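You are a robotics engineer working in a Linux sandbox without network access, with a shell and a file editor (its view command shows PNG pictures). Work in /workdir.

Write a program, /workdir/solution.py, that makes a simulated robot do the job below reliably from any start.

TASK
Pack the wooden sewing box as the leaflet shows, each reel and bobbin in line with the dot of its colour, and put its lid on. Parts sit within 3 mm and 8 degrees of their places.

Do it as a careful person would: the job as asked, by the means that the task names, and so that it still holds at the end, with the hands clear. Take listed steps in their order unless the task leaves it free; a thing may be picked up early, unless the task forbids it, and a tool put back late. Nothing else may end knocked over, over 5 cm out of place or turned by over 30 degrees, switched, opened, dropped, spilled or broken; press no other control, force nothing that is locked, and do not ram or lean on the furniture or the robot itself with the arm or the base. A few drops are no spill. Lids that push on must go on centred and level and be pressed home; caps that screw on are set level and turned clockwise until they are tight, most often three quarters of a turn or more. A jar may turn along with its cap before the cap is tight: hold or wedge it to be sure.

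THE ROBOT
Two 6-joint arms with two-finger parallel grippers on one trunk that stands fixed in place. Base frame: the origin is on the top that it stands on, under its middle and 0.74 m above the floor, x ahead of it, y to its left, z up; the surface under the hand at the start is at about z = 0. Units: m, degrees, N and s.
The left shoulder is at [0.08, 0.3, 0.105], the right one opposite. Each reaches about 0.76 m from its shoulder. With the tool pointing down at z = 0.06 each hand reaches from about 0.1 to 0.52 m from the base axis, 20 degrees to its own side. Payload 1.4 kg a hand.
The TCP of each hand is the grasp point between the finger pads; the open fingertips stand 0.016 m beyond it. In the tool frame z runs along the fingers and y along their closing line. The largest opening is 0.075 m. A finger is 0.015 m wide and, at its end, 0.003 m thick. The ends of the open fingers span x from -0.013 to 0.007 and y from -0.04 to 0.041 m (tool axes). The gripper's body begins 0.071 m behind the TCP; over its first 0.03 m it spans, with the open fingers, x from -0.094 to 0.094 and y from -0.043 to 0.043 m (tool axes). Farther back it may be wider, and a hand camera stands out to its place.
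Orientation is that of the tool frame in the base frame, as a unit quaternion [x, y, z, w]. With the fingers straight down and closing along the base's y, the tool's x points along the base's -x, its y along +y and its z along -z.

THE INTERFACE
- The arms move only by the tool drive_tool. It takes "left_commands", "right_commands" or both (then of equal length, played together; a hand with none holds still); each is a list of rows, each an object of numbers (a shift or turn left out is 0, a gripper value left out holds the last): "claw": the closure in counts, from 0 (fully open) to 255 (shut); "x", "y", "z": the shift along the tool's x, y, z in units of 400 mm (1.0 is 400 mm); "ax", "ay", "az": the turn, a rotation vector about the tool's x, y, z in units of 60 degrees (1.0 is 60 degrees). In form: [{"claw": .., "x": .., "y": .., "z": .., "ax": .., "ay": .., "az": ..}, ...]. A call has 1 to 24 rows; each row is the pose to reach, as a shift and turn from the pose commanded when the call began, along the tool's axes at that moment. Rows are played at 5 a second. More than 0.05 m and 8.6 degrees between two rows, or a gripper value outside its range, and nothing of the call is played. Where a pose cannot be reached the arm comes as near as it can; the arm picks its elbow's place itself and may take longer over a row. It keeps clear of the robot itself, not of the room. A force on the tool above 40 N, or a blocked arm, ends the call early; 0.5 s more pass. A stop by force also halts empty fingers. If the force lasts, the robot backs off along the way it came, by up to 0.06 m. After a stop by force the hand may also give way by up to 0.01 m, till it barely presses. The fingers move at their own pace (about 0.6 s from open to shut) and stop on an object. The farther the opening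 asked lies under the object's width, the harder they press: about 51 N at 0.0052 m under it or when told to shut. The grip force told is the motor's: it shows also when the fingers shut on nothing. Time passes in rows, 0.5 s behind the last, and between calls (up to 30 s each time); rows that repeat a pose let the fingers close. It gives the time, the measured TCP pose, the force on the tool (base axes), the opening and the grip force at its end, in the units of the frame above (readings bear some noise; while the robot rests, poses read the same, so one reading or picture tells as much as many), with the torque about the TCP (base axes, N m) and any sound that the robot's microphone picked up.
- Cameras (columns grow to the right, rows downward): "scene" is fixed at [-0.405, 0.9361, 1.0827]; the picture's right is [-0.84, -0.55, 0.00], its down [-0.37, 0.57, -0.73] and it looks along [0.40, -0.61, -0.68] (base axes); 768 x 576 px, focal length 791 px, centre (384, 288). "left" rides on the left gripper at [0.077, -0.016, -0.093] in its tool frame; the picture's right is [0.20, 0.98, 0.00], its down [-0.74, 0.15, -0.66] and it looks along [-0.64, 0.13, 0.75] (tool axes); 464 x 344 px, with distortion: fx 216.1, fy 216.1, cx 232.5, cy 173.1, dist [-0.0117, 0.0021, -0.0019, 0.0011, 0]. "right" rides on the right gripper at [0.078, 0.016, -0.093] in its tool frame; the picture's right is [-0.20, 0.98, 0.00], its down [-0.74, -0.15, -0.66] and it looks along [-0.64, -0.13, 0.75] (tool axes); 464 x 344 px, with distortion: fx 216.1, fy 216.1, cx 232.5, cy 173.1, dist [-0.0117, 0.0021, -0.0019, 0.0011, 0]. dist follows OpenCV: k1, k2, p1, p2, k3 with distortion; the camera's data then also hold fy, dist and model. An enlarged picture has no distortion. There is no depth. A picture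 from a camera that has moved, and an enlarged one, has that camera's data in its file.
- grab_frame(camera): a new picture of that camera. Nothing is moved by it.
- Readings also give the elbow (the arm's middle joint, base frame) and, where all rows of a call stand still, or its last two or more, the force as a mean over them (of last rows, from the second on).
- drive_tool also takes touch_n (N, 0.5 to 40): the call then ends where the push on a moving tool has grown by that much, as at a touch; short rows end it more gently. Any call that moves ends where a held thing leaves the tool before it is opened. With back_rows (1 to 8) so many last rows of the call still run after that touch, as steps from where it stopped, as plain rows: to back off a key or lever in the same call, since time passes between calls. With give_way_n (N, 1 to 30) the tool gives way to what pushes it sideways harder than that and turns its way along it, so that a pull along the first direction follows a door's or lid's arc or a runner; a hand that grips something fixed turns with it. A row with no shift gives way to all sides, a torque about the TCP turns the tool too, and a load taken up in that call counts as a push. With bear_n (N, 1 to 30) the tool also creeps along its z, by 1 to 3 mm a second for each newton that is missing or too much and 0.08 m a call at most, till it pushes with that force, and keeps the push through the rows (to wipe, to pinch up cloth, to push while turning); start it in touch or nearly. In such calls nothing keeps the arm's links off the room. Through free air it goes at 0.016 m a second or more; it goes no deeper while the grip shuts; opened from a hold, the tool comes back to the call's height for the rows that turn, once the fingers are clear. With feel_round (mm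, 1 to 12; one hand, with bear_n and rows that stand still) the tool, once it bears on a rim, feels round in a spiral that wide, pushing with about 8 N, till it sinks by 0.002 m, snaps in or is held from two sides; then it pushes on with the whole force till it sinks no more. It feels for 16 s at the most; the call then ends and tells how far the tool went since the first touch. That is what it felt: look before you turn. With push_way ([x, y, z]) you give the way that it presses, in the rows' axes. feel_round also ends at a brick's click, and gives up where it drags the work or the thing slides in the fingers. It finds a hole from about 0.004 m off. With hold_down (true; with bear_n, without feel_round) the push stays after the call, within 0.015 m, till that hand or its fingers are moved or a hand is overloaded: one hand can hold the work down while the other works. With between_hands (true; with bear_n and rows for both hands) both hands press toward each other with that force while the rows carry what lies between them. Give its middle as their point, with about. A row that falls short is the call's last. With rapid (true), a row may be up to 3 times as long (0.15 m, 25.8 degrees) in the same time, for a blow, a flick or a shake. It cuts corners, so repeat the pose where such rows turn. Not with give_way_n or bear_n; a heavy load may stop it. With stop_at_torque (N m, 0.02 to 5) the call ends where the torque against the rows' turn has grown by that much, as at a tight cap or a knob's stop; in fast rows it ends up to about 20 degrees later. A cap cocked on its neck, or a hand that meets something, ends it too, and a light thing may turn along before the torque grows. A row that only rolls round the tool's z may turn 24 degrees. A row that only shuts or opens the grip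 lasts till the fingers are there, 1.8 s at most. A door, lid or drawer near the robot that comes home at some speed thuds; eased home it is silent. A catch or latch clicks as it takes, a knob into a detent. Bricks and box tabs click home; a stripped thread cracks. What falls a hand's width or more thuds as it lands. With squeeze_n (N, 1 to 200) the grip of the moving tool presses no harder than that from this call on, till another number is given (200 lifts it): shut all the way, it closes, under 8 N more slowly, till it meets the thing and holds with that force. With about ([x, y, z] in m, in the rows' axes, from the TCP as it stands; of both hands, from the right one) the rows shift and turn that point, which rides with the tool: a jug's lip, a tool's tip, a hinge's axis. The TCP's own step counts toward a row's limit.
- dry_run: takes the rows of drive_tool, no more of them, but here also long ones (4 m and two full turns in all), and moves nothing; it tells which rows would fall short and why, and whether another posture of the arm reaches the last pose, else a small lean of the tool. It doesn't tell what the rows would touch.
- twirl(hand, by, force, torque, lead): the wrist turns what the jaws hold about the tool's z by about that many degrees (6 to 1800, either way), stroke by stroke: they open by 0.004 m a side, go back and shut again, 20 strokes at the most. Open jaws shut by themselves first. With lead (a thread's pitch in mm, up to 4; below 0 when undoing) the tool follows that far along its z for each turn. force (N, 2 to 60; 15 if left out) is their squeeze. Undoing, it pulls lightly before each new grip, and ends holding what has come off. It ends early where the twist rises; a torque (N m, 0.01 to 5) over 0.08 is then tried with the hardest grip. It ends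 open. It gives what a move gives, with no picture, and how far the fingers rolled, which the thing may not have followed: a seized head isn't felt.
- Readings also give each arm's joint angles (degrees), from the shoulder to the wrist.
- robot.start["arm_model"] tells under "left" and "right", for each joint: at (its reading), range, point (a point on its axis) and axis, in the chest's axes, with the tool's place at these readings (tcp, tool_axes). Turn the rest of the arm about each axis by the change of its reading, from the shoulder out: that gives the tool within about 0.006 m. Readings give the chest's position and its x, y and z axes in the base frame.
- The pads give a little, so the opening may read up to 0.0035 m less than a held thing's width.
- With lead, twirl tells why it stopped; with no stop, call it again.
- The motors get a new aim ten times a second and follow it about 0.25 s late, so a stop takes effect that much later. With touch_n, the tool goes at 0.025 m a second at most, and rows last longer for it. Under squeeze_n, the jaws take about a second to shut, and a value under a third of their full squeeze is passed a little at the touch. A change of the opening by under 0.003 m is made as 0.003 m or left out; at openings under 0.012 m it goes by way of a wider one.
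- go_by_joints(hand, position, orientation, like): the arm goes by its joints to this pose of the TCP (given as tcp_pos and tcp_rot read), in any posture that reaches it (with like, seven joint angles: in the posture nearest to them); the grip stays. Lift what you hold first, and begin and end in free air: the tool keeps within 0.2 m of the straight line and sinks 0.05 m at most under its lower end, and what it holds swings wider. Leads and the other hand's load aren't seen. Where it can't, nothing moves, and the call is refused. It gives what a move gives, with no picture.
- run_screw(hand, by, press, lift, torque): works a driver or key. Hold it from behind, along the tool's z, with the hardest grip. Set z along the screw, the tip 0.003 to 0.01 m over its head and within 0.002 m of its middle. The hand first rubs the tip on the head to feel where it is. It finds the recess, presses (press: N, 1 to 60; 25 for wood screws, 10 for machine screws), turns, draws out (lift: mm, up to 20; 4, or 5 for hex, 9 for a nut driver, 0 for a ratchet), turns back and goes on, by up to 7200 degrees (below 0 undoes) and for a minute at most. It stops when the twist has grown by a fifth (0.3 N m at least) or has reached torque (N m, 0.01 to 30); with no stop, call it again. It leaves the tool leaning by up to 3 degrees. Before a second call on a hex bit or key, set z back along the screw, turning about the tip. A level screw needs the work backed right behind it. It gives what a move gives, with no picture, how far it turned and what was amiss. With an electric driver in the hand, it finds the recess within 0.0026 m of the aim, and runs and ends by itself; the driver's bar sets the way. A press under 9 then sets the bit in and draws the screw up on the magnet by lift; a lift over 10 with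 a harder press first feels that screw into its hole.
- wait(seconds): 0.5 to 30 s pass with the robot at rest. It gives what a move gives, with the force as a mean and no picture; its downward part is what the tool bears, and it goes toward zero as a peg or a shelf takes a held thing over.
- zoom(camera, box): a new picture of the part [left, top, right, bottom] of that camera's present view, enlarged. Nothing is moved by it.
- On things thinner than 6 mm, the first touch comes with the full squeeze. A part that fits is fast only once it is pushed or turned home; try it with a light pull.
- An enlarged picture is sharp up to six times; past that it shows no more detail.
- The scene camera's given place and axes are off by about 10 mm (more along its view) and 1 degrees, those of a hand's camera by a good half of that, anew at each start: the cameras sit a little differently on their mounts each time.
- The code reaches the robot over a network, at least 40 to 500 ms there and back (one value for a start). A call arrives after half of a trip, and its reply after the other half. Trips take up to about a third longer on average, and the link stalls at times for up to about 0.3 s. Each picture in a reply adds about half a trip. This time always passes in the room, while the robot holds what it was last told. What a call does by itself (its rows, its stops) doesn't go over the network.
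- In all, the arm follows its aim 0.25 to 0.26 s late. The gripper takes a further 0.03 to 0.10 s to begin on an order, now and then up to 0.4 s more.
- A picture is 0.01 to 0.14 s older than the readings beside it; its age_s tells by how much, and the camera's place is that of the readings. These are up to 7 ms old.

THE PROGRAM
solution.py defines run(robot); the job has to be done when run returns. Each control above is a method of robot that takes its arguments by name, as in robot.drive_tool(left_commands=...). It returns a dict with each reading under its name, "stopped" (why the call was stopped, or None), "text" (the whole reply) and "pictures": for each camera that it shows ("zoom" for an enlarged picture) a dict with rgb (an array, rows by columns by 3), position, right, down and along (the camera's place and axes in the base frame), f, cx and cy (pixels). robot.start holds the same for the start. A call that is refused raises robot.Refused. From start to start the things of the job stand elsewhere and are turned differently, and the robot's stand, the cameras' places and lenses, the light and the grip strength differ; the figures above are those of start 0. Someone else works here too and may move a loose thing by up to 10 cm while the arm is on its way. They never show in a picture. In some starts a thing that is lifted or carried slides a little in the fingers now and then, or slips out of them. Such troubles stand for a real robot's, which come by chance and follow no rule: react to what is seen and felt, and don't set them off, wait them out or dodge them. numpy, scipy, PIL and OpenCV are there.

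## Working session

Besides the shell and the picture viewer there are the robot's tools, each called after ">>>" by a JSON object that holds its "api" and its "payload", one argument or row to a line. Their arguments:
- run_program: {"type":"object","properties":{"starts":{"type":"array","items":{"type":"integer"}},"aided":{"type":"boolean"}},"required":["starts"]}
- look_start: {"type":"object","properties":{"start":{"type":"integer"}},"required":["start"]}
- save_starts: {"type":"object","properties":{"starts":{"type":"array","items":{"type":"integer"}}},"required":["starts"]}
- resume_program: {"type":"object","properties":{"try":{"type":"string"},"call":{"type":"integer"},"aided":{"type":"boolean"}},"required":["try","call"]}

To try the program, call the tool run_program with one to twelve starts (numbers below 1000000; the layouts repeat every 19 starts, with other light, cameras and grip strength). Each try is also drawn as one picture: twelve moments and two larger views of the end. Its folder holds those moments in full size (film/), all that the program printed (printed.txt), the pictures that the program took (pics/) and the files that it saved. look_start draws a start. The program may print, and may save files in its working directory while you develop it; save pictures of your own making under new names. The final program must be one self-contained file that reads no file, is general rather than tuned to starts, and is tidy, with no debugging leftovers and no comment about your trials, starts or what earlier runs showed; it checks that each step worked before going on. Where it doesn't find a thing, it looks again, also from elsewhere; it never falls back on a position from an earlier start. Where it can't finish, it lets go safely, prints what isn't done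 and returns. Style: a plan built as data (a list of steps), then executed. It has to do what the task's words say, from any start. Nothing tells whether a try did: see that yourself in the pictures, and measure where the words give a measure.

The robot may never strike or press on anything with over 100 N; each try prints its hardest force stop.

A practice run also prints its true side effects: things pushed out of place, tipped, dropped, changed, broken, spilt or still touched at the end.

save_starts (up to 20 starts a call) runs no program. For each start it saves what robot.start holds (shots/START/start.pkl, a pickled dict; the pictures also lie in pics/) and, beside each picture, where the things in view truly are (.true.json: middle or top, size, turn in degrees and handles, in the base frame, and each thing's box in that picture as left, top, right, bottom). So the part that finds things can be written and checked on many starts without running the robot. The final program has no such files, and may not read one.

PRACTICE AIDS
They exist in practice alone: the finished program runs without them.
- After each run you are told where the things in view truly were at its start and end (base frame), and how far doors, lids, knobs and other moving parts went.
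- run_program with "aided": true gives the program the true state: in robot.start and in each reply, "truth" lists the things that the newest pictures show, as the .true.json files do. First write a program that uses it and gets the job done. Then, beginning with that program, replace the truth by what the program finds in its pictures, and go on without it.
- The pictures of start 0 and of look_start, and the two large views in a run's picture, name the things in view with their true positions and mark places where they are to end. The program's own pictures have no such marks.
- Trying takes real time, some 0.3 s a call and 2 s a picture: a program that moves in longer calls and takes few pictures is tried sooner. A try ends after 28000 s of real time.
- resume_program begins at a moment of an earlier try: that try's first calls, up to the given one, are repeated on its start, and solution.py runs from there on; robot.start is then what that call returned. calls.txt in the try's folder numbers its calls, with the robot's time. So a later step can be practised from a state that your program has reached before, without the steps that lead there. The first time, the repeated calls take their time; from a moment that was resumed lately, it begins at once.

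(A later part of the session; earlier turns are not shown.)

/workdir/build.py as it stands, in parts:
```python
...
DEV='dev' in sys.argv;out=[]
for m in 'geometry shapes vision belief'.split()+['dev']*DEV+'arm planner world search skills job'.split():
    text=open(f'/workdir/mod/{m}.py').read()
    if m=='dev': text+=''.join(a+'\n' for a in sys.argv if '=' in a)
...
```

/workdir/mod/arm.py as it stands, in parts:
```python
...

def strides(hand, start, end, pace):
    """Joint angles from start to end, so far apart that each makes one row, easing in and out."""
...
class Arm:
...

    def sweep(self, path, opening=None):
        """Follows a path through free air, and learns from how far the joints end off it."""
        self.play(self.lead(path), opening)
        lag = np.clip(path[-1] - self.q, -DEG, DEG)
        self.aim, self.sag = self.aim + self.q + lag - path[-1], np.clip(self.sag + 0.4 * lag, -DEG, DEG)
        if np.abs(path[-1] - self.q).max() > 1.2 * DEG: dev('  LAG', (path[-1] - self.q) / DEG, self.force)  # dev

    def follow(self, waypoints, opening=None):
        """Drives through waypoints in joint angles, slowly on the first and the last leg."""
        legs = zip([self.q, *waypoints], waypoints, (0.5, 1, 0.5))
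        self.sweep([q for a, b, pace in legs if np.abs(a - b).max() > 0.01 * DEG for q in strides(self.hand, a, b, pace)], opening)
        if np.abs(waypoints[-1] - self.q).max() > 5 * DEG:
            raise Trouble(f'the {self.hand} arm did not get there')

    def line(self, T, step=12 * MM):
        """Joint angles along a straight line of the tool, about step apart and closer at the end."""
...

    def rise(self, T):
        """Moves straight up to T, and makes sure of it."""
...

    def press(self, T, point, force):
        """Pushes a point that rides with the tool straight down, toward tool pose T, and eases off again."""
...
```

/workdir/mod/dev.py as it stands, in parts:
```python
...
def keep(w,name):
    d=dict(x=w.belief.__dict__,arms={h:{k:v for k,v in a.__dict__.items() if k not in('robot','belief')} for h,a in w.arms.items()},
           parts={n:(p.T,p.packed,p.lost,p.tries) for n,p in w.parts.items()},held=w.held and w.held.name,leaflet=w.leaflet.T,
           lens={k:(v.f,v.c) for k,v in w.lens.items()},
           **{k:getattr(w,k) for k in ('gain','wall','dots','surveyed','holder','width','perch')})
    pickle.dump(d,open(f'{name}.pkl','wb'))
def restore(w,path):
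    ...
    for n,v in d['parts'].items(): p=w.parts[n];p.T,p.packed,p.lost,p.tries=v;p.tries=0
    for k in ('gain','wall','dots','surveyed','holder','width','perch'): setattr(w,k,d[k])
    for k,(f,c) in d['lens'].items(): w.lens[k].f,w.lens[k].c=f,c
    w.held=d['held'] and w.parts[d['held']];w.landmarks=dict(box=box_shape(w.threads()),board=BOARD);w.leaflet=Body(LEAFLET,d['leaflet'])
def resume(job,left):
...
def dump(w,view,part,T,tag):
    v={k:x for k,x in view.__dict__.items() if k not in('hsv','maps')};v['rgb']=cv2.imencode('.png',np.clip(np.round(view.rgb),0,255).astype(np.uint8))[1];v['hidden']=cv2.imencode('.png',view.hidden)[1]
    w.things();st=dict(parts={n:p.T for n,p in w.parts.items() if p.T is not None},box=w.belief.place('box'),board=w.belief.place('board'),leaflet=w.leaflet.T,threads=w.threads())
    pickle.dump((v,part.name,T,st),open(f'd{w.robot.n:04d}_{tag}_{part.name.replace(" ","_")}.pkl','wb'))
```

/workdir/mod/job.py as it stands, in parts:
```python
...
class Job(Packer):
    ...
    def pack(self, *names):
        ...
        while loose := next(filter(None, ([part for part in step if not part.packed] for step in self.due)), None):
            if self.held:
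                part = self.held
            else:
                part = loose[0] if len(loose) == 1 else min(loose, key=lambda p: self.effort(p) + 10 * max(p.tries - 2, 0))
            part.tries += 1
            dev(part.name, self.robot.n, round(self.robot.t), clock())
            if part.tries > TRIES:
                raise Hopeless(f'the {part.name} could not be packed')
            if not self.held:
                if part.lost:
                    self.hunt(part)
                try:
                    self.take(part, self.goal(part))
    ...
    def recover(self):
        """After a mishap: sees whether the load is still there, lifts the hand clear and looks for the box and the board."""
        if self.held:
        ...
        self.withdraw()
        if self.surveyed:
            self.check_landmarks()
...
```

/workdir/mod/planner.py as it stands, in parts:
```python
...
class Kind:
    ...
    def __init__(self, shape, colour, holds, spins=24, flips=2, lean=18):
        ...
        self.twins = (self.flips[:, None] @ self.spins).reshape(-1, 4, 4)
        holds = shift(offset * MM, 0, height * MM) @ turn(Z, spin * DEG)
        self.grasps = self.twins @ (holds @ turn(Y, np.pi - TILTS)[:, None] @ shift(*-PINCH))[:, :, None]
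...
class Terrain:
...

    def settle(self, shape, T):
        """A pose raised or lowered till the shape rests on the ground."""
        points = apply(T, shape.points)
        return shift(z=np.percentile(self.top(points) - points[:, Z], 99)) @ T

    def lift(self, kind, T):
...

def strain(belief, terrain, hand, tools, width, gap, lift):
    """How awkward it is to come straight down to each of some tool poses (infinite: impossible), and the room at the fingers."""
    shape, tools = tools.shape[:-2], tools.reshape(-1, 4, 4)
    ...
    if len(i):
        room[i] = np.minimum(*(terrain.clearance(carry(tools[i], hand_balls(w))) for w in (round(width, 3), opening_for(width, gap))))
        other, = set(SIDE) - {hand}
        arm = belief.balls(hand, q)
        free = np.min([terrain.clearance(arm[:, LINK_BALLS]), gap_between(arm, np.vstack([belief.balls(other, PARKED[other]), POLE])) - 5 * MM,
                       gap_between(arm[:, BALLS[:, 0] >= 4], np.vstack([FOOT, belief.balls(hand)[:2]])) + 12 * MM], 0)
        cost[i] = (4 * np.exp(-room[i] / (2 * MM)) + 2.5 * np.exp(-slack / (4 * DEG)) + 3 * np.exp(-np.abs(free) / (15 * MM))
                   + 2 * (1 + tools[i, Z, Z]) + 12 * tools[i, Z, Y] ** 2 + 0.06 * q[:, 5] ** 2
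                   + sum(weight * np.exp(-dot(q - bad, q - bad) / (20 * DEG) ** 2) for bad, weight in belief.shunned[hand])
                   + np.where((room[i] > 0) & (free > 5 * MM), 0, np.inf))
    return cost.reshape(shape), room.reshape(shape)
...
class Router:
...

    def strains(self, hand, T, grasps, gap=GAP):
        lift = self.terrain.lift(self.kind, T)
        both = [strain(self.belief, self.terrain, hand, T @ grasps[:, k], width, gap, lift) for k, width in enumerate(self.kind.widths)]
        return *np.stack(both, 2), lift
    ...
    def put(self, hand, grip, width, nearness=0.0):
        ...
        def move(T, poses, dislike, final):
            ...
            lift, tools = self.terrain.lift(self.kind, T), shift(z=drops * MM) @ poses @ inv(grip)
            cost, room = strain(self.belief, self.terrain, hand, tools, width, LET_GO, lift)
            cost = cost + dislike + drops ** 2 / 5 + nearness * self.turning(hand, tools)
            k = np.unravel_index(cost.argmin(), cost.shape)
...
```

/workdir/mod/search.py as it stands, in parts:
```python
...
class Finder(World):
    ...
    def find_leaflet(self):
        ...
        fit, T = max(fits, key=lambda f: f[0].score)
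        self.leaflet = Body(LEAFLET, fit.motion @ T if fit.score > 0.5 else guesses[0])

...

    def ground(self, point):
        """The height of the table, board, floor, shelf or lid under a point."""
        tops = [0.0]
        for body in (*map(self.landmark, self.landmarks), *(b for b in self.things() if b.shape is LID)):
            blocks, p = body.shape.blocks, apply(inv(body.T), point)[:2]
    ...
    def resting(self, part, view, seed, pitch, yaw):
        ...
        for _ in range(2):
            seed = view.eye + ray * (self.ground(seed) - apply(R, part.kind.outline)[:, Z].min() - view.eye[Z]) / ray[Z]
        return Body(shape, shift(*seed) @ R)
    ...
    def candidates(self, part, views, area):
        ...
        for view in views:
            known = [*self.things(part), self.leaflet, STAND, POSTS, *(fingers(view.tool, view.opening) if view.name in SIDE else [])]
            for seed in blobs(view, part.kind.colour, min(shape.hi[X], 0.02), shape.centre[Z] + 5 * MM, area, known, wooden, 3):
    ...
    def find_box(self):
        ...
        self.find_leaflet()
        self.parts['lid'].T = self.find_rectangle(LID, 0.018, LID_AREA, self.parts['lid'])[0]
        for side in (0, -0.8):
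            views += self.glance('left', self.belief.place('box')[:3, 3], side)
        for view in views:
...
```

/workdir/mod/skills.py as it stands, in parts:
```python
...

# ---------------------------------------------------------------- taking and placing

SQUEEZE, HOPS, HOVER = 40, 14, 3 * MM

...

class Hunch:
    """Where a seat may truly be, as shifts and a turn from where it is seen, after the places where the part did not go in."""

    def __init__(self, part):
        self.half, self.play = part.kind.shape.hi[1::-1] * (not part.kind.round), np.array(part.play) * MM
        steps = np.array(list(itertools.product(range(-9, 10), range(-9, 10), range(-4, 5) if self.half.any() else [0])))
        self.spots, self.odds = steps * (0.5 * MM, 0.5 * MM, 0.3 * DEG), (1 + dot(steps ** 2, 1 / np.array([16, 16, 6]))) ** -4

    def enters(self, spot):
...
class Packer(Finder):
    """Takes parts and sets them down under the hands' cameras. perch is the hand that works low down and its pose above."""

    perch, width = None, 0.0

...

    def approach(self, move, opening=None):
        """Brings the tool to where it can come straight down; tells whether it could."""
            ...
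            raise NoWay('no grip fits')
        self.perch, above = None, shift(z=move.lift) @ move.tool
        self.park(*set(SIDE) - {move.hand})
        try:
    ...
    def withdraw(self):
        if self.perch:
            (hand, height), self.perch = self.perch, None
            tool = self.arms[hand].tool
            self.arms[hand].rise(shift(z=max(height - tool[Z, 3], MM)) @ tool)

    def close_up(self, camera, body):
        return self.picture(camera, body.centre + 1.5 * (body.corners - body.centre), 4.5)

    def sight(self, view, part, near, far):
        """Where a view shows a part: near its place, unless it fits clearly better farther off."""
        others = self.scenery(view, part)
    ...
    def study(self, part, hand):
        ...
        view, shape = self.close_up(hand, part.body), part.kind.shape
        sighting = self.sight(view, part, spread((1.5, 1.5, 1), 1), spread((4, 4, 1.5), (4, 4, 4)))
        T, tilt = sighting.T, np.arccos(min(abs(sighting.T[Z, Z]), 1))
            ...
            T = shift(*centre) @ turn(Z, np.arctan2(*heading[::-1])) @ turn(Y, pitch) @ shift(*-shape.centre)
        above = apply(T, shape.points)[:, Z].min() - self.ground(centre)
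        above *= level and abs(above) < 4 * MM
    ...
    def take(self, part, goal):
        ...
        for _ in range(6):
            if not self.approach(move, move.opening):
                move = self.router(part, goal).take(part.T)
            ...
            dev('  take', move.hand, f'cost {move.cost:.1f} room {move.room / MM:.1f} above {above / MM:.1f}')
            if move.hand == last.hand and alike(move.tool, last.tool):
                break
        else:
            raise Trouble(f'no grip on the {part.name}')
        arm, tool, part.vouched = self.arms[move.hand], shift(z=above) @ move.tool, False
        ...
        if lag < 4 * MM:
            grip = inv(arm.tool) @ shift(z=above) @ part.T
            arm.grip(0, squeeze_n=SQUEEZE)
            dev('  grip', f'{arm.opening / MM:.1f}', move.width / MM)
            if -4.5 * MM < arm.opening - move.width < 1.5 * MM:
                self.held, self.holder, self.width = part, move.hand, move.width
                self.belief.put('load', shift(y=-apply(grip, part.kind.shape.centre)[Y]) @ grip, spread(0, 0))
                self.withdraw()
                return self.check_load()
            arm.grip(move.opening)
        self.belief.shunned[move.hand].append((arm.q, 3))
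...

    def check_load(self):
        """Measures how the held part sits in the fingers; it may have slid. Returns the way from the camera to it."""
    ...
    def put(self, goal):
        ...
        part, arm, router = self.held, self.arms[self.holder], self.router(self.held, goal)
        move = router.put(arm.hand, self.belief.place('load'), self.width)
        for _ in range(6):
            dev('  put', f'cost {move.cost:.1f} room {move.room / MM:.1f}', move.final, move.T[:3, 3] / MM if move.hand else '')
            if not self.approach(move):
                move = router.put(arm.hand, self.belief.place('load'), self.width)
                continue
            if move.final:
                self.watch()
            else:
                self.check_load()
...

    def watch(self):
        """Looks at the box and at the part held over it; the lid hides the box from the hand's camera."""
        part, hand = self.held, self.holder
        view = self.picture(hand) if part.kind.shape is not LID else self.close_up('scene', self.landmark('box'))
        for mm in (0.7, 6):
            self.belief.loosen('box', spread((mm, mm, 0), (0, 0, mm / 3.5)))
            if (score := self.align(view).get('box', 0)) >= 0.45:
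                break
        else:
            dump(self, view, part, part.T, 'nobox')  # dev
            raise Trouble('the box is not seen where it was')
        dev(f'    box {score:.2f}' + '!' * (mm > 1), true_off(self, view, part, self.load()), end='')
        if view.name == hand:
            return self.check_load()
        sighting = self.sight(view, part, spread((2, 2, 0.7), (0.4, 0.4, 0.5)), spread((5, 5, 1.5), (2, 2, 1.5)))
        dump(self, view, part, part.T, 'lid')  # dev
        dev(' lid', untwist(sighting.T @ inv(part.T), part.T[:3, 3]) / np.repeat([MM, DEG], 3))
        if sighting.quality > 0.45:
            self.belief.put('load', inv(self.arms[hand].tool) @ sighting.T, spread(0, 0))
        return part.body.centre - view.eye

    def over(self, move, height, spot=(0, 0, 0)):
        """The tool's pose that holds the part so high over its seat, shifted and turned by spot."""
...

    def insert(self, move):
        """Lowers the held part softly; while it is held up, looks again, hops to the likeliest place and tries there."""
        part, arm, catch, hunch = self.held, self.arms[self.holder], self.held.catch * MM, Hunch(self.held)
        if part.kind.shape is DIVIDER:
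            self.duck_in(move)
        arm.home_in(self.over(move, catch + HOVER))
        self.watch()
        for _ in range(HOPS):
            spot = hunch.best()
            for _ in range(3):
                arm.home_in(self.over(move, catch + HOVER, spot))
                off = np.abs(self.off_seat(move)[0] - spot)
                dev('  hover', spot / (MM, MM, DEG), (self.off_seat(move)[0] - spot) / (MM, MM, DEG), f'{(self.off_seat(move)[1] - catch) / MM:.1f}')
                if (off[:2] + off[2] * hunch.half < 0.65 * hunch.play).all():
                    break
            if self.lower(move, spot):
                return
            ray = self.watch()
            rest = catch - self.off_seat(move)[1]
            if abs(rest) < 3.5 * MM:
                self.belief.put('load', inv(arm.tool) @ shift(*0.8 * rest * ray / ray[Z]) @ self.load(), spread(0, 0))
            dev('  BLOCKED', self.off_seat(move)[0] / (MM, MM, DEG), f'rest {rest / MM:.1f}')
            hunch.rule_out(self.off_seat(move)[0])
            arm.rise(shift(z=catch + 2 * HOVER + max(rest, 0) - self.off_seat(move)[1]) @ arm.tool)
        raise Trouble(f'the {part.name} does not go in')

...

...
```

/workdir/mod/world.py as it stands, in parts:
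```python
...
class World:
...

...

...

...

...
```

```bash
cd /workdir; cp -r mod mod_020; python - <<'E'
def sub(f,*pairs):
    s=open(f'mod/{f}.py').read()
    for a,b in zip(pairs[::2],pairs[1::2]):
        assert s.count(a)==1,(f,a,s.count(a))
        s=s.replace(a,b)
    open(f'mod/{f}.py','w').write(s)
open('ed.py','w').write('''def sub(f,*pairs):
    s=open(f'/workdir/mod/{f}.py').read()
    for a,b in zip(pairs[::2],pairs[1::2]):
        assert s.count(a)==1,(f,a,s.count(a))
        s=s.replace(a,b)
    open(f'/workdir/mod/{f}.py','w').write(s)
def swap(f,start,end,text):
    s=open(f'/workdir/mod/{f}.py').read();assert s.count(start)==1,(start,s.count(start));a=s.index(start);b=s.index(end,a+1) if end else len(s)
    open(f'/workdir/mod/{f}.py','w').write(s[:a]+text+s[b:])
''')
from ed import swap
sub('shapes',"""DOME = [(23.5 + 18 * np.sin(a), 19.3 * np.cos(a)) for a in np.linspace(0, 88, 9) * DEG]
CUSHION = lathe((0, 1, 19.2, 20, 0, 'beech'), (1, 23.5, 20, 20, 0, 'beech'),
                *((z0""","""DOME = [(25.7 + 14.9 * np.sin(a), 19.5 * np.cos(a)) for a in np.linspace(-16.4, 88, 10) * DEG]
CUSHION = lathe((0, 21.5, 20.25, 20.25, 0, 'beech'), *((z0""","(-30, 30, -8, 8, 12, 36, 'beech')","(-29.6, 29.6, -8.6, 8.6, 12, 36.1, 'beech')")
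sub('belief',", 'load': spread(0, 0)}","}")
swap('arm',"    def sweep(","    def line(",'''    def sweep(self, path, opening=None):
        """Follows a path through free air."""
        self.play(self.lead(path), opening)

    def follow(self, waypoints, opening=None):
        """Drives through waypoints in joint angles, slowly on the first and the last leg."""
        legs = zip([self.q, *waypoints], waypoints, (0.5, 1, 0.5))
        self.sweep([q for a, b, pace in legs if np.abs(a - b).max() > 0.01 * DEG for q in strides(self.hand, a, b, pace)], opening)
        if not alike(self.tool, self.belief.tool(self.hand, waypoints[-1]), 20 * MM, 6 * DEG):
            dev('  LAG', (waypoints[-1] - self.q) / DEG, self.force)
            self.aim = self.q
            raise Trouble(f'the {self.hand} arm did not get there')

''')
swap('arm',"    def rise(","    def press(",'''    def rise(self, height, warily=False):
        """Moves straight up by so much; warily, it first makes sure that the hand is not caught."""
        start = self.tool
        for up in (11 * MM, height) if warily and height > 16 * MM else (height,):
            if self.glide(shift(z=up) @ start, 12 * MM) < -7 * MM:
                self.ease()
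                raise Caught(f'the {self.hand} hand does not come free')

    def home_in(self, T, opening=None):
        """Comes down to T with each joint always from the same side, so that its backlash repeats, and learns from where it ends."""
        path, share = self.line(shift(z=3 * MM) @ T), np.array([1, 0.6, 0.25, 0.08, 0])
        self.sweep(np.vstack([path - BACKLASH, self.belief.joints(self.hand, shift(z=3 * MM * share) @ T) - share[:, None] * BACKLASH]), opening)
        lag = self.belief.joints(self.hand, T) - self.q
        self.sag = np.clip(self.sag + 0.4 * lag / max(np.abs(lag).max() / DEG, 1), -1.2 * DEG, 1.2 * DEG)

''')
sub('arm','''def strides(''','''class Caught(Trouble):
    """The hand, or what it holds, is stuck."""


def strides(''')
sub('geometry','''def spread(''','''def alike(A, B, apart, askew):
    d = untwist(A @ inv(B), B[:3, 3])
    return length(d[:3]) < apart and length(d[3:]) < askew


def spread(''')
# planner
sub('planner',"holds = shift(offset * MM, 0, height * MM) @ turn(Z, spin * DEG)","holds = turn(Z, spin * DEG) @ shift(offset * MM, 0, height * MM)",
'''    def settle(self, shape, T):
        """A pose raised or lowered till the shape rests on the ground."""
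        points = apply(T, shape.points)
        return shift(z=np.percentile(self.top(points) - points[:, Z], 99)) @ T
''','''    def hides(self, points, eyes):
        """The share of some points that is hidden from each of some eyes."""
        along = points[:, None] + (eyes[:, None, None] - points[:, None]) * np.linspace(0.04, 0.6, 15)[:, None]
        return (self.top(along) > along[..., Z]).any(-1).mean(-1)
''',
'''def strain(belief, terrain, hand, tools, width, gap, lift):
    """How awkward it is to come straight down to each of some tool poses (infinite: impossible), and the room at the fingers."""''',
'''def strain(belief, terrain, hand, tools, width, gap, lift, sights):
    """How awkward it is to come straight down to each of some tool poses (infinite: impossible) with some points in sight,
    and the room at the fingers."""''',
'''        room[i] = np.minimum(*(terrain.clearance(carry(tools[i], hand_balls(w))) for w in (round(width, 3), opening_for(width, gap))))
        other, = set(SIDE) - {hand}
        arm = belief.balls(hand, q)
''','''        room[i] = np.minimum(*(terrain.clearance(carry(tools[i], hand_balls(w))) for w in (round(width, 3), opening_for(width, gap))))
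        i, q, slack = (a[room[i] > 0] for a in (i, q, slack))
    if len(i):
        other, = set(SIDE) - {hand}
        arm, cameras = belief.balls(hand, q), shift(z=lift / 2) @ tools[i] @ belief.place(hand)
''',
'''0.06 * q[:, 5] ** 2
''','''0.06 * q[:, 5] ** 2
                   + 4 * terrain.hides(sights, cameras[:, :3, 3]) ** 2 + 1.5 * np.maximum(cameras[:, Z, Z] + 0.55, 0)
''',"np.where((room[i] > 0) & (free > 5 * MM), 0, np.inf)","np.where(free > 5 * MM, 0, np.inf)",
"width, gap, lift) for k, width in enumerate(self.kind.widths)]","width, gap, lift, self.sights(T)) for k, width in enumerate(self.kind.widths)]",
"width, LET_GO, lift)\n","width, LET_GO, lift, self.sights(T))\n",
'''    def strains(self''','''    def sights(self, T):
        """Points of the part that the hand's camera should see just before it is at pose T."""
        centre = self.kind.shape.centre
        return apply(shift(z=8 * MM) @ T, centre + 0.6 * (self.kind.shape.corners - centre))

    def strains(self''')
# world
sub('world',"(22, 90, 0, 40, 1), (28, 90, 0, 40, 1.25)]","(22, 90, 0, 40, 1), (28, 90, 0, 40, 1.25), (22, 90, 3.5, 40, 2), (28, 90, 3.5, 40, 2.25)]",
"heights(16, 22), 2, 1, 0)","heights(18, 24), 2, 1, 0)","heights(40, 17.5, 20.5, 14.8)","heights(40, 16.5, 19, 14.8)",
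"self.landmarks, self.leaflet, self.wall, self.dots = {}, None, -0.39, np.zeros((5, 5))\n        self.surveyed, self.held, self.holder = False, None, None",
"self.landmarks, self.props, self.wall, self.dots = {}, {}, -0.39, np.zeros((5, 5))\n        self.surveyed, self.held, self.holder, self.grip = False, None, None, None",
'''    def load(self, x=None):
        return self.belief.tool(self.holder, x=x) @ self.belief.place('load', x)
''','''    def load(self):
        return self.belief.tool(self.holder) @ self.grip
''',"*filter(None, [self.leaflet]),","*self.props.values(),","apply(self.belief.place('load'), self.held","apply(self.grip, self.held",
'''(*self.parts.values(), self.leaflet):
                if thing and thing.T''','''(*self.parts.values(), *self.props.values()):
                if thing.T''')
sub('search',"self.leaflet = Body(","self.props['leaflet'] = Body(","[*self.things(part), self.leaflet, STAND","[*self.things(part), self.props['leaflet'], STAND",
'''    def ground(self, point):
        """The height of the table, board, floor, shelf or lid under a point."""''','''    def ground(self, point, part):
        """The height of the table, board, floor, shelf or lid that a part would rest on at a point."""''',
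"for body in (*map(self.landmark, self.landmarks), *(b for b in self.things() if b.shape is LID)):","for body in (*self.fixtures(), *(b for b in self.things(part) if b.shape is LID)):",
"self.ground(seed)","self.ground(seed, part)",
'''self.parts['lid'])[0]
        for side''','''self.parts['lid'])[0]
        self.props['lid board'] = Body(LID_BOARD, shift(z=-6 * MM) @ self.parts['lid'].T)
        for side''')
E
python - <<'E'
import sys;sys.path.insert(0,'/workdir')
from ed import *
swap('skills',"SQUEEZE, HOPS","class Hunch",'''SQUEEZE, HOPS, HOVER = 45, 14, 3 * MM
JUST_GRIPPED, AT_REST, SLID = spread((1.5, 0.6, 1.5), 0.8), spread((0.8, 0.4, 0.8), (0.5, 1.3, 0.5)), spread((3.5, 0.6, 3.5), (1.5, 7, 1.5))


def about_centre(cov, tool, centre):
    """The covariance of a twist, given about the pinch in the tool's axes, about another point in the outer axes."""
    A = block_diag(tool[:3, :3], tool[:3, :3])
    A[:3, 3:] = np.cross(tool[:3, :3].T, centre - apply(tool, PINCH)).T
    return A @ cov @ A.T


''')
sub('skills','''after the places where the part did not go in."""

    def __init__(self, part):''','''after the places where the part did not go in.
    It is least sure along the line of sight."""

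    def __init__(self, part, ray):''',
"(1 + dot(steps ** 2, 1 / np.array([16, 16, 6]))) ** -4\n","1 + dot(steps ** 2, 1 / np.array([12, 12, 6]))\n        self.odds = (self.odds - (steps[:, :2] @ unit(ray)[:2]) ** 2 / 13) ** -4\n",
'''perch is the hand that works low down and its pose above."""

    perch, width = None, 0.0''','''perch is the hand that works low down and the height above it;
    first_grip is how the held part sat in the fingers when it was lifted or last slid."""

    perch, first_grip, width = None, None, 0.0''',
'''        if self.perch:
            (hand, height), self.perch = self.perch, None
            tool = self.arms[hand].tool
            self.arms[hand].rise(shift(z=max(height - tool[Z, 3], MM)) @ tool)
''','''        if self.perch:
            hand, height = self.perch
            self.arms[hand].rise(max(height - self.arms[hand].tool[Z, 3], MM), bool(self.held))
            self.perch = None

    def gape(self, move):
        """How wide the fingers may open above a part, to be out of the camera's way."""
        terrain, tool = self.terrain(), shift(z=move.lift - 4 * MM) @ move.tool
        return max(w for w in (WIDE, 0.055, 0.04, move.opening) if w == move.opening or terrain.clearance(carry(tool, hand_balls(w))) > 5 * MM)
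''',
'''        self.perch, above = None, shift(z=move.lift) @ move.tool
''','''        self.perch, above, opening = None, shift(z=move.lift) @ move.tool, None if self.held else self.gape(move)
''',"def approach(self, move, opening=None):","def approach(self, move):","self.approach(move, move.opening)","self.approach(move)",
"self.ground(centre)","self.ground(centre, part)",
"alike(move.tool, last.tool):\n                break\n        else:\n            raise Trouble(f'no grip","alike(move.tool, last.tool, 8 * MM, 10 * DEG):\n                break\n        else:\n            raise Trouble(f'no grip",
"alike(move.tool, last.tool):\n","alike(move.tool, last.tool, 8 * MM, 10 * DEG):\n",
'''            grip = inv(arm.tool) @ shift(z=above) @ part.T
            arm.grip(0, squeeze_n=SQUEEZE)
            dev('  grip', f'{arm.opening / MM:.1f}', move.width / MM)
''','''            before = arm.tool  # dev
            arm.grip(0, squeeze_n=SQUEEZE)
            grip = inv(arm.tool) @ shift(z=above) @ part.T
            dev('  grip', f'{arm.opening / MM:.1f}', move.width / MM, (inv(before) @ arm.tool)[:3, 3] / MM)
''','''                self.belief.put('load', shift(y=-apply(grip, part.kind.shape.centre)[Y]) @ grip, spread(0, 0))
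                self.withdraw()
                return self.check_load()
''','''                self.grip = self.first_grip = shift(y=-apply(grip, part.kind.shape.centre)[Y]) @ grip
                self.withdraw()
                return self.check_load(self.holder, JUST_GRIPPED)
''')
swap('skills',"    def sight(","    # ---------",'''    def sight(self, view, part, near, far, T=None):
        """Where a view shows a part: near its place or near T, unless it fits clearly better farther off; and whether it does."""
        others, body = self.scenery(view, part), part.body
        near = Sighting(view, body if T is None else Body(body.shape, T), others, part.kind.colour, near)
        far = Sighting(view, body, others, part.kind.colour, far)
        dev('   ', *(f'{s.match:.2f}/{s.score:.2f}' for s in (near, far)), f'seen {near.seen:.2f}', end='')
        return (far, True) if far.score + 0.5 * far.match > near.score + 0.5 * near.match + 0.1 else (near, False)

''')
sub('skills',"sighting = self.sight(view, part, spread((1.5, 1.5, 1), 1)","sighting, _ = self.sight(view, part, spread((1.5, 1.5, 1), 1)",
"sighting = self.sight(view, part, spread((0.5, 0.5, 0.7), 1)","sighting, _ = self.sight(view, part, spread((0.5, 0.5, 0.7), 1)")
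swap('skills',"    def check_load(","    # ---------",'''    def check_load(self, camera, doubt=AT_REST, view=None):
        """Measures how the held part sits in the fingers; it may have slid."""
        part, centre = self.held, apply(self.load(), self.held.kind.shape.centre)
        view = view or self.close_up(camera, Body(part.kind.shape, self.load()))
        tool = self.arms[self.holder].tool
        sighting, slid = self.sight(view, part, about_centre(doubt, tool, centre), about_centre(SLID, tool, centre), tool @ self.first_grip)
        dump(self, view, part, part.T, 'load')  # dev
        d = untwist(inv(tool) @ sighting.T @ inv(self.first_grip), apply(inv(tool), part.body.centre))  # dev
        if sighting.quality > 0.42:
            self.grip = inv(tool) @ sighting.T
            if slid or doubt is JUST_GRIPPED:
                self.first_grip = self.grip
        dev(' load' + ' SLID' * slid, d[:3] / MM, d[3:] / DEG, true_off(self, view, part, self.load()))

''')
s=open('/workdir/mod/skills.py').read().replace("self.belief.place('load')","self.grip");open('/workdir/mod/skills.py','w').write(s)
sub('skills',"                self.check_load()\n","                self.check_load(arm.hand)\n",
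'''        if move.final:
            self.inspect(''','''        if move.final:
            arm.grip(self.gape(move))
            self.inspect(''')
swap('skills',"    def watch(","    def over(",'''    def watch(self):
        """Looks at the box and at the part held over it; the lid hides the box from the hand's camera."""
        part, hand = self.held, self.holder
        view = self.picture(hand) if part.kind.shape is not LID else self.close_up('scene', self.landmark('box'))
        for mm in (0.7, 6):
            self.belief.loosen('box', spread((mm, mm, 0), (0, 0, mm / 3.5)))
            if (score := self.align(view).get('box', 0)) >= 0.45:
                break
        else:
            dump(self, view, part, part.T, 'nobox')  # dev
            self.belief.shunned[hand].append((self.arms[hand].q, 2))
            raise Trouble('the box is not seen where it was')
        dev(f'    box {score:.2f}' + '!' * (mm > 1), end='')
        if view.name == hand:
            self.check_load(hand)
        else:
            self.check_load(view.name, spread((2, 2, 0.7), 0.5), view)
        return (self.held.body.centre - view.eye) @ self.goal(part)[:3, :3]

''')
swap('skills',"    def insert(","    def duck_in(",'''    def insert(self, move):
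        """Lowers the held part softly; while it is held up, looks again, hops to the likeliest place and tries there."""
        part, arm, catch = self.held, self.arms[self.holder], self.held.catch * MM
        if part.kind.shape is DIVIDER:
            self.duck_in(move)
        arm.home_in(self.over(move, catch + HOVER))
        hunch = Hunch(part, self.watch())
        for _ in range(HOPS):
            spot = hunch.best()
            for _ in range(3):
                arm.home_in(self.over(move, catch + HOVER, spot))
                off = np.abs(self.off_seat(move)[0] - spot)
                dev('  hover', spot / (MM, MM, DEG), (self.off_seat(move)[0] - spot) / (MM, MM, DEG), f'{(self.off_seat(move)[1] - catch) / MM:.1f}')
                if (off[:2] + off[2] * hunch.half < 0.75 * hunch.play).all():
                    break
            if self.lower(move, spot):
                return
            spot, height = self.off_seat(move)
            dev('  BLOCKED', spot / (MM, MM, DEG), f'rest {(catch - height) / MM:.1f}')
            hunch.rule_out(spot)
            arm.rise(max(catch - height, 0) + 2 * HOVER, True)
            self.watch()
        raise Trouble(f'the {part.name} does not go in')

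''')
sub('skills','''        for force in (12, 19, 26) if part.tight else (5,):
            if self.off_seat(move)[1] > (-9 if force == 12 else 1.5) * MM:
''','''        for force in (12, 19, 26) if part.tight else (5,):
            if force == 12 or 1.5 * MM < self.off_seat(move)[1] < catch - 2 * MM:
''',"min(0.55 * catch, 6 * MM)","min(0.6 * catch, 6 * MM)")
swap('job',"        if self.held:\n            arm = self.arms[self.holder]","        if self.surveyed:",'''        if self.held:
            arm = self.arms[self.holder]
            arm.grip(None)
            if arm.opening > max(self.width - 5 * MM, 2 * MM):
                with contextlib.suppress(Caught):
                    self.withdraw()
            if self.perch or arm.opening < max(self.width - 5 * MM, 2 * MM):
                self.things()
                arm.grip(opening_for(self.width, LET_GO))
                self.held.lost, self.held = True, None
        self.withdraw()
''')
sub('job',"sees whether the load is still there, lifts the hand clear and looks for the box and the board.","lifts the hand clear, letting go of a load that is stuck or gone, and looks for the box and the board.")
sub('dev',",leaflet=w.leaflet.T,\n",",props={k:b.T for k,b in w.props.items()},\n","'width','perch')})","'width','perch','grip','first_grip')})","'width','perch'): setattr","'width','perch','grip','first_grip'): setattr",
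"w.leaflet=Body(LEAFLET,d['leaflet'])","w.props={k:Body(LEAFLET if k=='leaflet' else LID_BOARD,T) for k,T in d['props'].items()}","leaflet=w.leaflet.T,threads","leaflet=w.props['leaflet'].T,threads")
E
grep -n "leaflet\|'load'" mod/*.py | cut -c1-140; python build.py dev "ONLY=('chalk','divider','lid')"; cat evalplan.py | cut -c1-200
```

```text
mod/dev.py:20:    w.held=d['held'] and w.parts[d['held']];w.landmarks=dict(box=box_shape(w.threads()),board=BOARD);w.props={k:Body(LEAFLET i
mod/dev.py:55:    w.things();st=dict(parts={n:p.T for n,p in w.parts.items() if p.T is not None},box=w.belief.place('box'),board=w.belief.pl
mod/search.py:12:    """Finds the box, the board, the leaflet and the parts, wherever they are."""
mod/search.py:45:    def find_leaflet(self):
mod/search.py:46:        """The leaflet stands behind the board and the box, leaning back."""
mod/search.py:52:        self.props['leaflet'] = Body(LEAFLET, fit.motion @ T if fit.score > 0.5 else guesses[0])
mod/search.py:111:            known = [*self.things(part), self.props['leaflet'], STAND, POSTS, *(fingers(view.tool, view.opening) if view.n
mod/search.py:212:        """Finds the box, its lid, the board and the leaflet, and reads the dots."""
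mod/search.py:216:        self.find_leaflet()
mod/skills.py:153:        dump(self, view, part, part.T, 'load')  # dev
2123 lines
from dv import *
from search import *
def world(s):
    class R: start=globals()['start'](s)
    w=Finder(R());Tb,Tp,th=truth(s);TP=true_parts(s)
    w.landmarks=dict(box=box_shape(THREADS),board=BOARD);w.belief.put('box',Tb,spread(0,0));w.belief.put('board',Tp,spread(0,0))
    w.dots=1-np.eye(5);w.surveyed=True;w.wall=min(-.39,Tp[1,3]-.3)
    w.leaflet=Body(LEAFLET,Tp@shift(.165,.3,.002)@turn(Y,-58*DEG))
    for n,p in w.parts.items():
        t=TP.get(n)
        if t: p.T=shift(*t['centre'])@turn(Z,t['yaw']*DEG)@turn(Y,t['tilt']*DEG)@shift(*-p.kind.shape.centre)
    w.parts['divider'].T=Tp@HOLDERS[DIVIDER]
    if w.parts['lid'].T is None: w.parts['lid'].T=shift(Tb[0,3],.5,.006)@turn(Z,s*.7)
    for h in SIDE: w.belief.q[h]=PARKED[h]
    return w
GROUPS=[[f'{t} reel' for t in THREADS],[f'{t} bobbin' for t in THREADS],['tape measure'],['pincushion'],['thimble'],['chalk'],['needle tube'],['divider'],['lid']]
def tilt(m): return round(np.degrees(np.arccos(-m.tool[2,2])))
def ev(s):
    w=world(s);t0=time.time();txt=f'{s}:'
    for g in GROUPS:
        left=[w.parts[n] for n in g if w.parts[n].T is not None]
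        while left:
            plans=[]
            for p in left:
                r=Router(w.belief,w.terrain(p),p.kind,w.goal(p),p.T);plans.append((r.take(p.T),r,p))
                if plans[-1][0].cost<3: break
            m,r,p=min(plans,key=lambda x:x[0].cost);left.remove(p)
            txt+=f' {p.name[:3]}{p.name.split()[-1][0]}'
            if not np.isfinite(m.cost): txt+=f'[INF put={min(o.min() for o in r.onward.values()):.0f}]'
            else:
                txt+=f'{m.cost:.0f}'
                for k in range(4):
                    m2=r.put(m.hand,inv(m.tool)@p.T,m.width)
                    if not np.isfinite(m2.cost): txt+='NOPUT';break
                    if m.cost>9 or min(m.room,m2.room)<.001: txt+=f'({m.hand[0]}{tilt(m)}/{m.room*1e3:.1f}>{tilt(m2)}/{m2.room*1e3:.1f})'
                    else: txt+=m.hand[0]
                    if m2.final: break
                    p.T=min((st[0] for st in r.stops),key=lambda T:length(apply(T,p.kind.shape.centre)-apply(m2.T,p.kind.shape.centre)));m=r.take(p.T)
            p.packed=True
    print(txt,round(time.time()-t0),'s',flush=True)
if __name__=='__main__':
    for s in sys.argv[1:]: ev(int(s))
```

```bash
cd /workdir; export OMP_NUM_THREADS=1; sed -i "s/w.leaflet=Body(LEAFLET,\(.*\))$/w.props={'leaflet':Body(LEAFLET,\1)}/" evalplan.py; python evalplan.py 0 2 3 & python evalplan.py 7 9 17; wait; python build.py dev
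```

```text
7: whir1r blar1r redr1r blur1r yelr1r whib2l blab2r redb1l yelb1r tapm0r pinp4(r24/74.3>24/0.9) thit2l chac5rl neet0r divd1r lidl0l 12 s
0: blar3r redr1l blur2l yelr2r whir5rl whib1l blab3l redb2r yelb1r tapm0l pinp2l chac1r neet0r divd1r lidl0l 14 s
2: whir2l blar2l redr0l blur1l yelr1l blab0l redb0l blub0l yelb1l whib4r tapm0l pinp4l thit6rl chac1l neet2l divd5rl lidl0l 16 s
9: blar2l redr0l blur1l yelr4rl whir5rl whib1l redb1l blub2l yelb1l blab12(r24/0.3>24/4.6) tapm0l pinp2l thit[INF put=1] chac1l neet0l divd5r lidl0l 25 s
17: whir3l blar3r redr3r blur2r yelr1r whib0l blab1l redb1l blub0l yelb0l tapm1l pinp2l thit17(r6/3.3>6/28.5)(r12/34.0>12/25.5)(r12/34.0>12/25.5)(r12/34.0>12/25.5) chac1l neet0r divd1r lidl0l 13 s
3: blar1l redr1l blur1l yelr1l whir6rl blab0l redb1l blub0l yelb0l whib4l tapm0l pinp2l thit2l chac1l neet1l divd5rl lidl1l 22 s
2122 lines
```

>>> {"api": "run_program", "payload": {
  "starts": [0,7,3,12],
  "aided": true
}}

```text
start 0: the program ran to its end; ended at 1264 s after 832 calls; force stops 0; side effects: none; picture: runs/022_start0/film.png
truly, at the start (base frame, m): wooden sewing box middle [0.365, 0.13, 0.034], turned -90.0 degrees; cotton reel middle [0.512, -0.3, 0.022], turned -55.0 degrees; plastic bobbin middle [0.106, -0.069, 0.006], turned 118.0 degrees; cotton reel middle [0.375, -0.258, 0.028], turned -90.0 degrees; plastic bobbin middle [0.381, -0.162, 0.012], turned 155.0 degrees; cotton reel middle [0.415, -0.055, 0.028], turned 77.0 degrees; plastic bobbin middle [0.266, -0.224, 0.012], turned -117.0 degrees; cotton reel middle [0.414, -0.109, 0.028], turned 5.0 degrees; cotton reel middle [0.435, -0.258, 0.028], turned -90.0 degrees; plastic bobbin middle [0.315, -0.258, 0.012], turned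 -90.0 degrees; pink tape measure middle [0.275, -0.077, 0.015], turned 57.0 degrees; green pincushion middle [0.315, -0.196, 0.026], turned -90.0 degrees; purple needle tube middle [0.393, -0.208, 0.032], turned 159.0 degrees; blue marking chalk middle [0.375, -0.072, 0.026], turned -90.0 degrees; wooden divider middle [0.487, -0.165, 0.031], turned 0.0 degrees; sewing box lid middle [0.333, 0.403, 0.024], turned 179.0 degrees
truly, at the end (base frame, m): wooden sewing box middle [0.365, 0.128, 0.034], turned -90.0 degrees; sewing box lid middle [0.365, 0.129, 0.08], turned 90.0 degrees; parts board middle [0.337, 0.439, 0.005], turned -92.0 degrees; parts board middle [0.362, -0.163, 0.01], turned -91.0 degrees; yellow t-shirt middle [0.362, 0.741, 0.032], its own corners (two of the hem, then the upper outer ends) [[0.441, 0.745, 0.001], [0.369, 0.737, 0.001], [0.313, 0.839, 0.001], [0.417, 0.664, 0.001]], the middle of its top edge [0.278, 0.764, 0.005], 20% lying open
put the reels on their pegs: the fingers missed the blue reel
put the reels on their pegs: the fingers missed the blue reel
put in the pincushion, the thimble and the chalk: the chalk does not go in
The sewing box is packed and its lid is on.

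start 7: the program ran to its end; ended at 1346 s after 906 calls; force stops 0; side effects: none; picture: runs/022_start7/film.png
truly, at the start (base frame, m): wooden sewing box middle [0.294, 0.098, 0.034], turned 157.0 degrees; cotton reel middle [0.435, -0.246, 0.028], turned -90.0 degrees; plastic bobbin middle [0.293, -0.198, 0.012], turned -120.0 degrees; cotton reel middle [0.379, -0.329, 0.028], turned -54.0 degrees; plastic bobbin middle [0.506, -0.348, 0.006], turned -4.0 degrees; cotton reel middle [0.435, -0.122, 0.028], turned -90.0 degrees; plastic bobbin middle [0.26, -0.148, 0.012], turned 58.0 degrees; cotton reel middle [0.381, -0.223, 0.028], turned 119.0 degrees; cotton reel middle [0.435, -0.308, 0.028], turned -90.0 degrees; plastic bobbin middle [0.38, -0.268, 0.012], turned 3.0 degrees; pink tape measure middle [0.169, -0.111, 0.009], turned 161.0 degrees; green pincushion middle [0.313, -0.278, 0.026], turned -52.0 degrees; brass thimble middle [0.329, -0.098, 0.017], turned -93.0 degrees; purple needle tube middle [0.389, -0.168, 0.032], turned 147.0 degrees; blue marking chalk middle [0.375, -0.122, 0.026], turned -90.0 degrees; wooden divider middle [0.487, -0.215, 0.031], turned 0.0 degrees
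truly, at the end (base frame, m): wooden sewing box middle [0.294, 0.099, 0.034], turned 158.0 degrees; sewing box lid middle [0.295, 0.098, 0.08], turned -22.0 degrees; parts board middle [0.332, 0.413, 0.005], turned -99.0 degrees; parts board middle [0.365, -0.215, 0.01], turned -90.0 degrees
put the reels on their pegs: the yellow reel is not seen where it was
put the bobbins on their pins: the fingers missed the white bobbin
put in the pincushion, the thimble and the chalk: the fingers missed the chalk
slide the divider in: the divider does not go in
The sewing box is packed and its lid is on.

start 3: the program ran to its end; ended at 2569 s after 2045 calls; force stops 0; side effects: none; picture: runs/022_start3/film.png
truly, at the start (base frame, m): wooden sewing box middle [0.392, 0.233, 0.034], turned -89.0 degrees; cotton reel middle [0.522, -0.092, 0.022], turned 2.0 degrees; plastic bobbin middle [0.3, -0.195, 0.006], turned 71.0 degrees; cotton reel middle [0.349, -0.156, 0.028], turned -169.0 degrees; plastic bobbin middle [0.323, 0.024, 0.012], turned 91.0 degrees; cotton reel middle [0.435, 0.028, 0.028], turned -90.0 degrees; plastic bobbin middle [0.081, -0.132, 0.006], turned -105.0 degrees; cotton reel middle [0.435, -0.034, 0.028], turned -90.0 degrees; plastic bobbin middle [0.187, 0.032, 0.006], turned -115.0 degrees; cotton reel middle [0.39, -0.094, 0.028], turned 174.0 degrees; plastic bobbin middle [0.338, -0.044, 0.012], turned -122.0 degrees; pink tape measure middle [0.124, -0.021, 0.009], turned -153.0 degrees; green pincushion middle [0.315, -0.096, 0.026], turned -90.0 degrees; brass thimble middle [0.418, 0.066, 0.011], turned -17.0 degrees; purple needle tube middle [0.451, -0.096, 0.032], turned 14.0 degrees; blue marking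 chalk middle [0.375, 0.028, 0.026], turned -90.0 degrees
truly, at the end (base frame, m): wooden sewing box middle [0.392, 0.233, 0.034], turned -90.0 degrees; cotton reel middle [0.441, 0.341, 0.03], turned 54.0 degrees; plastic bobbin middle [0.336, 0.34, 0.038], turned -108.0 degrees; cotton reel middle [0.441, 0.304, 0.03], turned 173.0 degrees; plastic bobbin middle [0.336, 0.303, 0.038], turned 153.0 degrees; cotton reel middle [0.441, 0.267, 0.03], turned -54.0 degrees; plastic bobbin middle [0.335, 0.266, 0.038], turned 9.0 degrees; cotton reel middle [0.442, 0.23, 0.03], turned -37.0 degrees; plastic bobbin middle [0.336, 0.23, 0.038], turned -47.0 degrees; cotton reel middle [0.442, 0.193, 0.03], turned -74.0 degrees; plastic bobbin middle [0.336, 0.192, 0.038], turned -100.0 degrees; pink tape measure middle [0.39, 0.267, 0.017], turned -91.0 degrees; green pincushion middle [0.187, 0.119, 0.02], turned -47.0 degrees; brass thimble middle [0.399, 0.133, 0.037], turned 148.0 degrees; purple needle tube middle [0.451, -0.096, 0.032], turned 14.0 degrees; blue marking chalk middle [0.331, 0.133, 0.028], turned -90.0 degrees
put the reels on their pegs: the yellow reel is not seen where it was
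put the reels on their pegs: the fingers missed the white reel
put in the pincushion, the thimble and the chalk: the chalk does not go in
put in the pincushion, the thimble and the chalk: the chalk does not go in
put in the pincushion, the thimble and the chalk: the chalk does not go in
put in the pincushion, the thimble and the chalk: the pincushion does not go in
put in the pincushion, the thimble and the chalk: the pincushion does not go in
put in the pincushion, the thimble and the chalk: the pincushion does not go in
put in the pincushion, the thimble and the chalk: the pincushion does not go in
put in the pincushion, the thimble and the chalk: the pincushion does not go in
put in the pincushion, the thimble and the chalk: the pincushion does not go in
put in the pincushion, the thimble and the chalk: the pincushion does not go in
put in the pincushion, the thimble and the chalk: the pincushion does not go in
put in the pincushion, the thimble and the chalk: the pincushion does not go in
put in the pincushion, the thimble and the chalk: the pincushion does not go in
put in the pincushion, the thimble and the chalk: the pincushion does not go in
put in the pincushion, the thimble and the chalk: the pincushion does not go in
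put in the pincushion, the thimble and the chalk: the pincushion could not be packed
Not done: put in the pincushion, the thimble and the chalk; put in the needle tube; slide the divider in; check the packed box; put the lid on

start 12: the program ran to its end; ended at 1810 s after 1010 calls; force stops 0; side effects: none; picture: runs/022_start12/film.png
truly, at the start (base frame, m): wooden sewing box middle [0.332, 0.1, 0.034], turned -176.0 degrees; cotton reel middle [0.435, -0.196, 0.028], turned -90.0 degrees; plastic bobbin middle [0.264, -0.093, 0.012], turned 89.0 degrees; cotton reel middle [0.375, -0.258, 0.028], turned -90.0 degrees; plastic bobbin middle [0.328, -0.038, 0.009], turned -42.0 degrees; cotton reel middle [0.435, -0.072, 0.028], turned -90.0 degrees; plastic bobbin middle [0.287, -0.264, 0.012], turned 164.0 degrees; cotton reel middle [0.439, -0.147, 0.028], turned 54.0 degrees; plastic bobbin middle [0.214, -0.062, 0.006], turned -1.0 degrees; cotton reel middle [0.435, -0.258, 0.028], turned -90.0 degrees; plastic bobbin middle [0.514, -0.298, 0.006], turned -179.0 degrees; pink tape measure middle [0.075, -0.114, 0.009], turned -21.0 degrees; green pincushion middle [0.315, -0.196, 0.026], turned -90.0 degrees; brass thimble middle [0.363, -0.165, 0.017], turned -21.0 degrees; purple needle tube middle [0.52, -0.24, 0.026], turned -94.0 degrees; blue marking chalk middle [0.375, -0.072, 0.026], turned -90.0 degrees
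truly, at the end (base frame, m): wooden sewing box middle [0.331, 0.104, 0.034], turned -176.0 degrees; sewing box lid middle [0.331, 0.104, 0.08], turned 4.0 degrees; parts board middle [0.312, 0.435, 0.005], turned -66.0 degrees; parts board middle [0.365, -0.165, 0.01], turned -90.0 degrees; yellow t-shirt middle [0.362, 0.741, 0.032], its own corners (two of the hem, then the upper outer ends) [[0.441, 0.745, 0.001], [0.369, 0.737, 0.001], [0.313, 0.839, 0.001], [0.417, 0.664, 0.001]], the middle of its top edge [0.278, 0.764, 0.005], 20% lying open
put in the pincushion, the thimble and the chalk: the chalk does not go in
put in the pincushion, the thimble and the chalk: the chalk does not go in
put in the pincushion, the thimble and the chalk: the chalk does not go in
The sewing box is packed and its lid is on.
```

```bash
cd /workdir; cp solution.py old/sol_022.py; cat > sm.py <<'E'
"""sm.py run...: one line per part"""
import sys,re
for run in sys.argv[1:]:
    print(run);cur=None;rows=[]
    for l in open(f'/workdir/runs/{run}/dev.txt'):
        m=re.match(r'([a-z][a-z ]+) (\d+) (\d+) (\d+)$',l)
        if m: cur=dict(n=m[1],call=m[2],t=int(m[3]),s='');rows.append(cur);continue
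        if not cur: continue
        if 'BLOCKED' in l: cur['s']+='b'
        elif 'SLID' in l: cur['s']+='S'
        elif l.startswith('TROUBLE'): cur['s']+='['+' '.join(l.split()[2:-1])[:28]+']'
        elif l.startswith('  stop'): cur['s']+='>relay'
        elif 'found' in l: cur['s']+='H'
        elif 'no way' in l: cur['s']+='w'
        elif 'TEXT' in l: cur['s']+='T'
        elif l.startswith('END'): print('  ',l.strip()[-40:])
    print('  '+'; '.join(f"{r['n'].replace(' bobbin','B').replace(' reel','R')}@{r['call']} "+re.sub(r'b{4,}',lambda m:f'b{len(m[0])}',r['s']) for r in rows))
E
python sm.py 022_start{0,7,12,3} | cut -c1-1500
```

```text
022_start0
   END [] 832 1264.3 2546
  redR@78 ; yellowR@115 ; blueR@147 [fingers missed the blue reel]; blueR@164 [fingers missed the blue reel]; blueR@179 b; blackR@216 ; whiteR@246 >relay; whiteR@268 ; yellowB@303 ; whiteB@335 ; blueB@371 ; redB@405 b; blackB@447 b; tape measure@489 ; chalk@524 bbSbbSb6SbbbSb[chalk does not go in]; chalk@630 ; pincushion@649 ; thimble@683 ; needle tube@714 ; divider@745 bb; lid@795 
022_start7
   END [] 906 1346.2 3098
  yellowR@78 [yellow reel is not seen wher]; blueR@88 ; blackR@122 ; redR@153 ; whiteR@183 b; yellowR@224 ; redB@256 ; yellowB@292 ; blueB@323 w; whiteB@359 [fingers missed the white bob]; whiteB@376 ; blackB@416 ; tape measure@446 ; thimble@473 ; chalk@509 >relay; chalk@533 [fingers missed the chalk]; chalk@547 b6; pincushion@622 ; needle tube@654 ; divider@685 b14[divider does not go in]; divider@804 b5; lid@871 
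022_start12
   END [] 1010 1809.5 3626
  yellowR@50 ; redR@81 bb; blueR@124 ; blackR@154 ; whiteR@185 bb; yellowB@225 ; whiteB@255 ; blackB@291 ; redB@324 ; blueB@357 ; tape measure@394 ; thimble@426 b; chalk@463 b7Sb7[chalk does not go in]; chalk@575 b14[chalk does not go in]; chalk@679 b14[chalk does not go in]; chalk@777 ; pincushion@804 >relay; pincushion@826 ; needle tube@861 ; divider@896 b5; lid@972 S
022_start3
   box', 'put the lid on'] 2045 2568.6 6791
  redR@47 ; yellowR@81 [yellow reel is not seen wher]; blueR@92 b; blackR@129 ; whiteR@159 [fingers missed the white ree]; whiteR@176 >relay; whiteR@197 ; yellowR@232 H; blueB@275 ; blackB@310 ; yellowB@342 ; redB@372 www; whiteB@415 ; tape measure@446 ; chalk@476 b14[chalk does not go in]; chalk@582 b14[chalk does not go in]; chalk@685 bbbSb11[chalk does not go in]; chalk@781 b4; thimble@819 ; pincushion@849 b14[pincushion does not go in]; pincushion@956 b14[pincushion does not go in]; pincushion@1056 b14[pincushion does not go in]; pincushion@1153 b14[pincushion does not go in]; pincushion@1247 b14[pincushion does not go in]; pincushion@1343 b14[pincushion does not go in]; pincushion@1440 b14[pincushion does not go in]; pincushion@1546 b14[pincushion does not go in]; pincushion@1646 b14[pincushion does not go in]; pincushion@1743 b14[pincushion does not go in]; pincushion@1838 b14[pincushion does not go in]; pincushion@1937 b14[pincushion does not go in]; pincushion@2034 [pincushion could not be pack]>relay
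```

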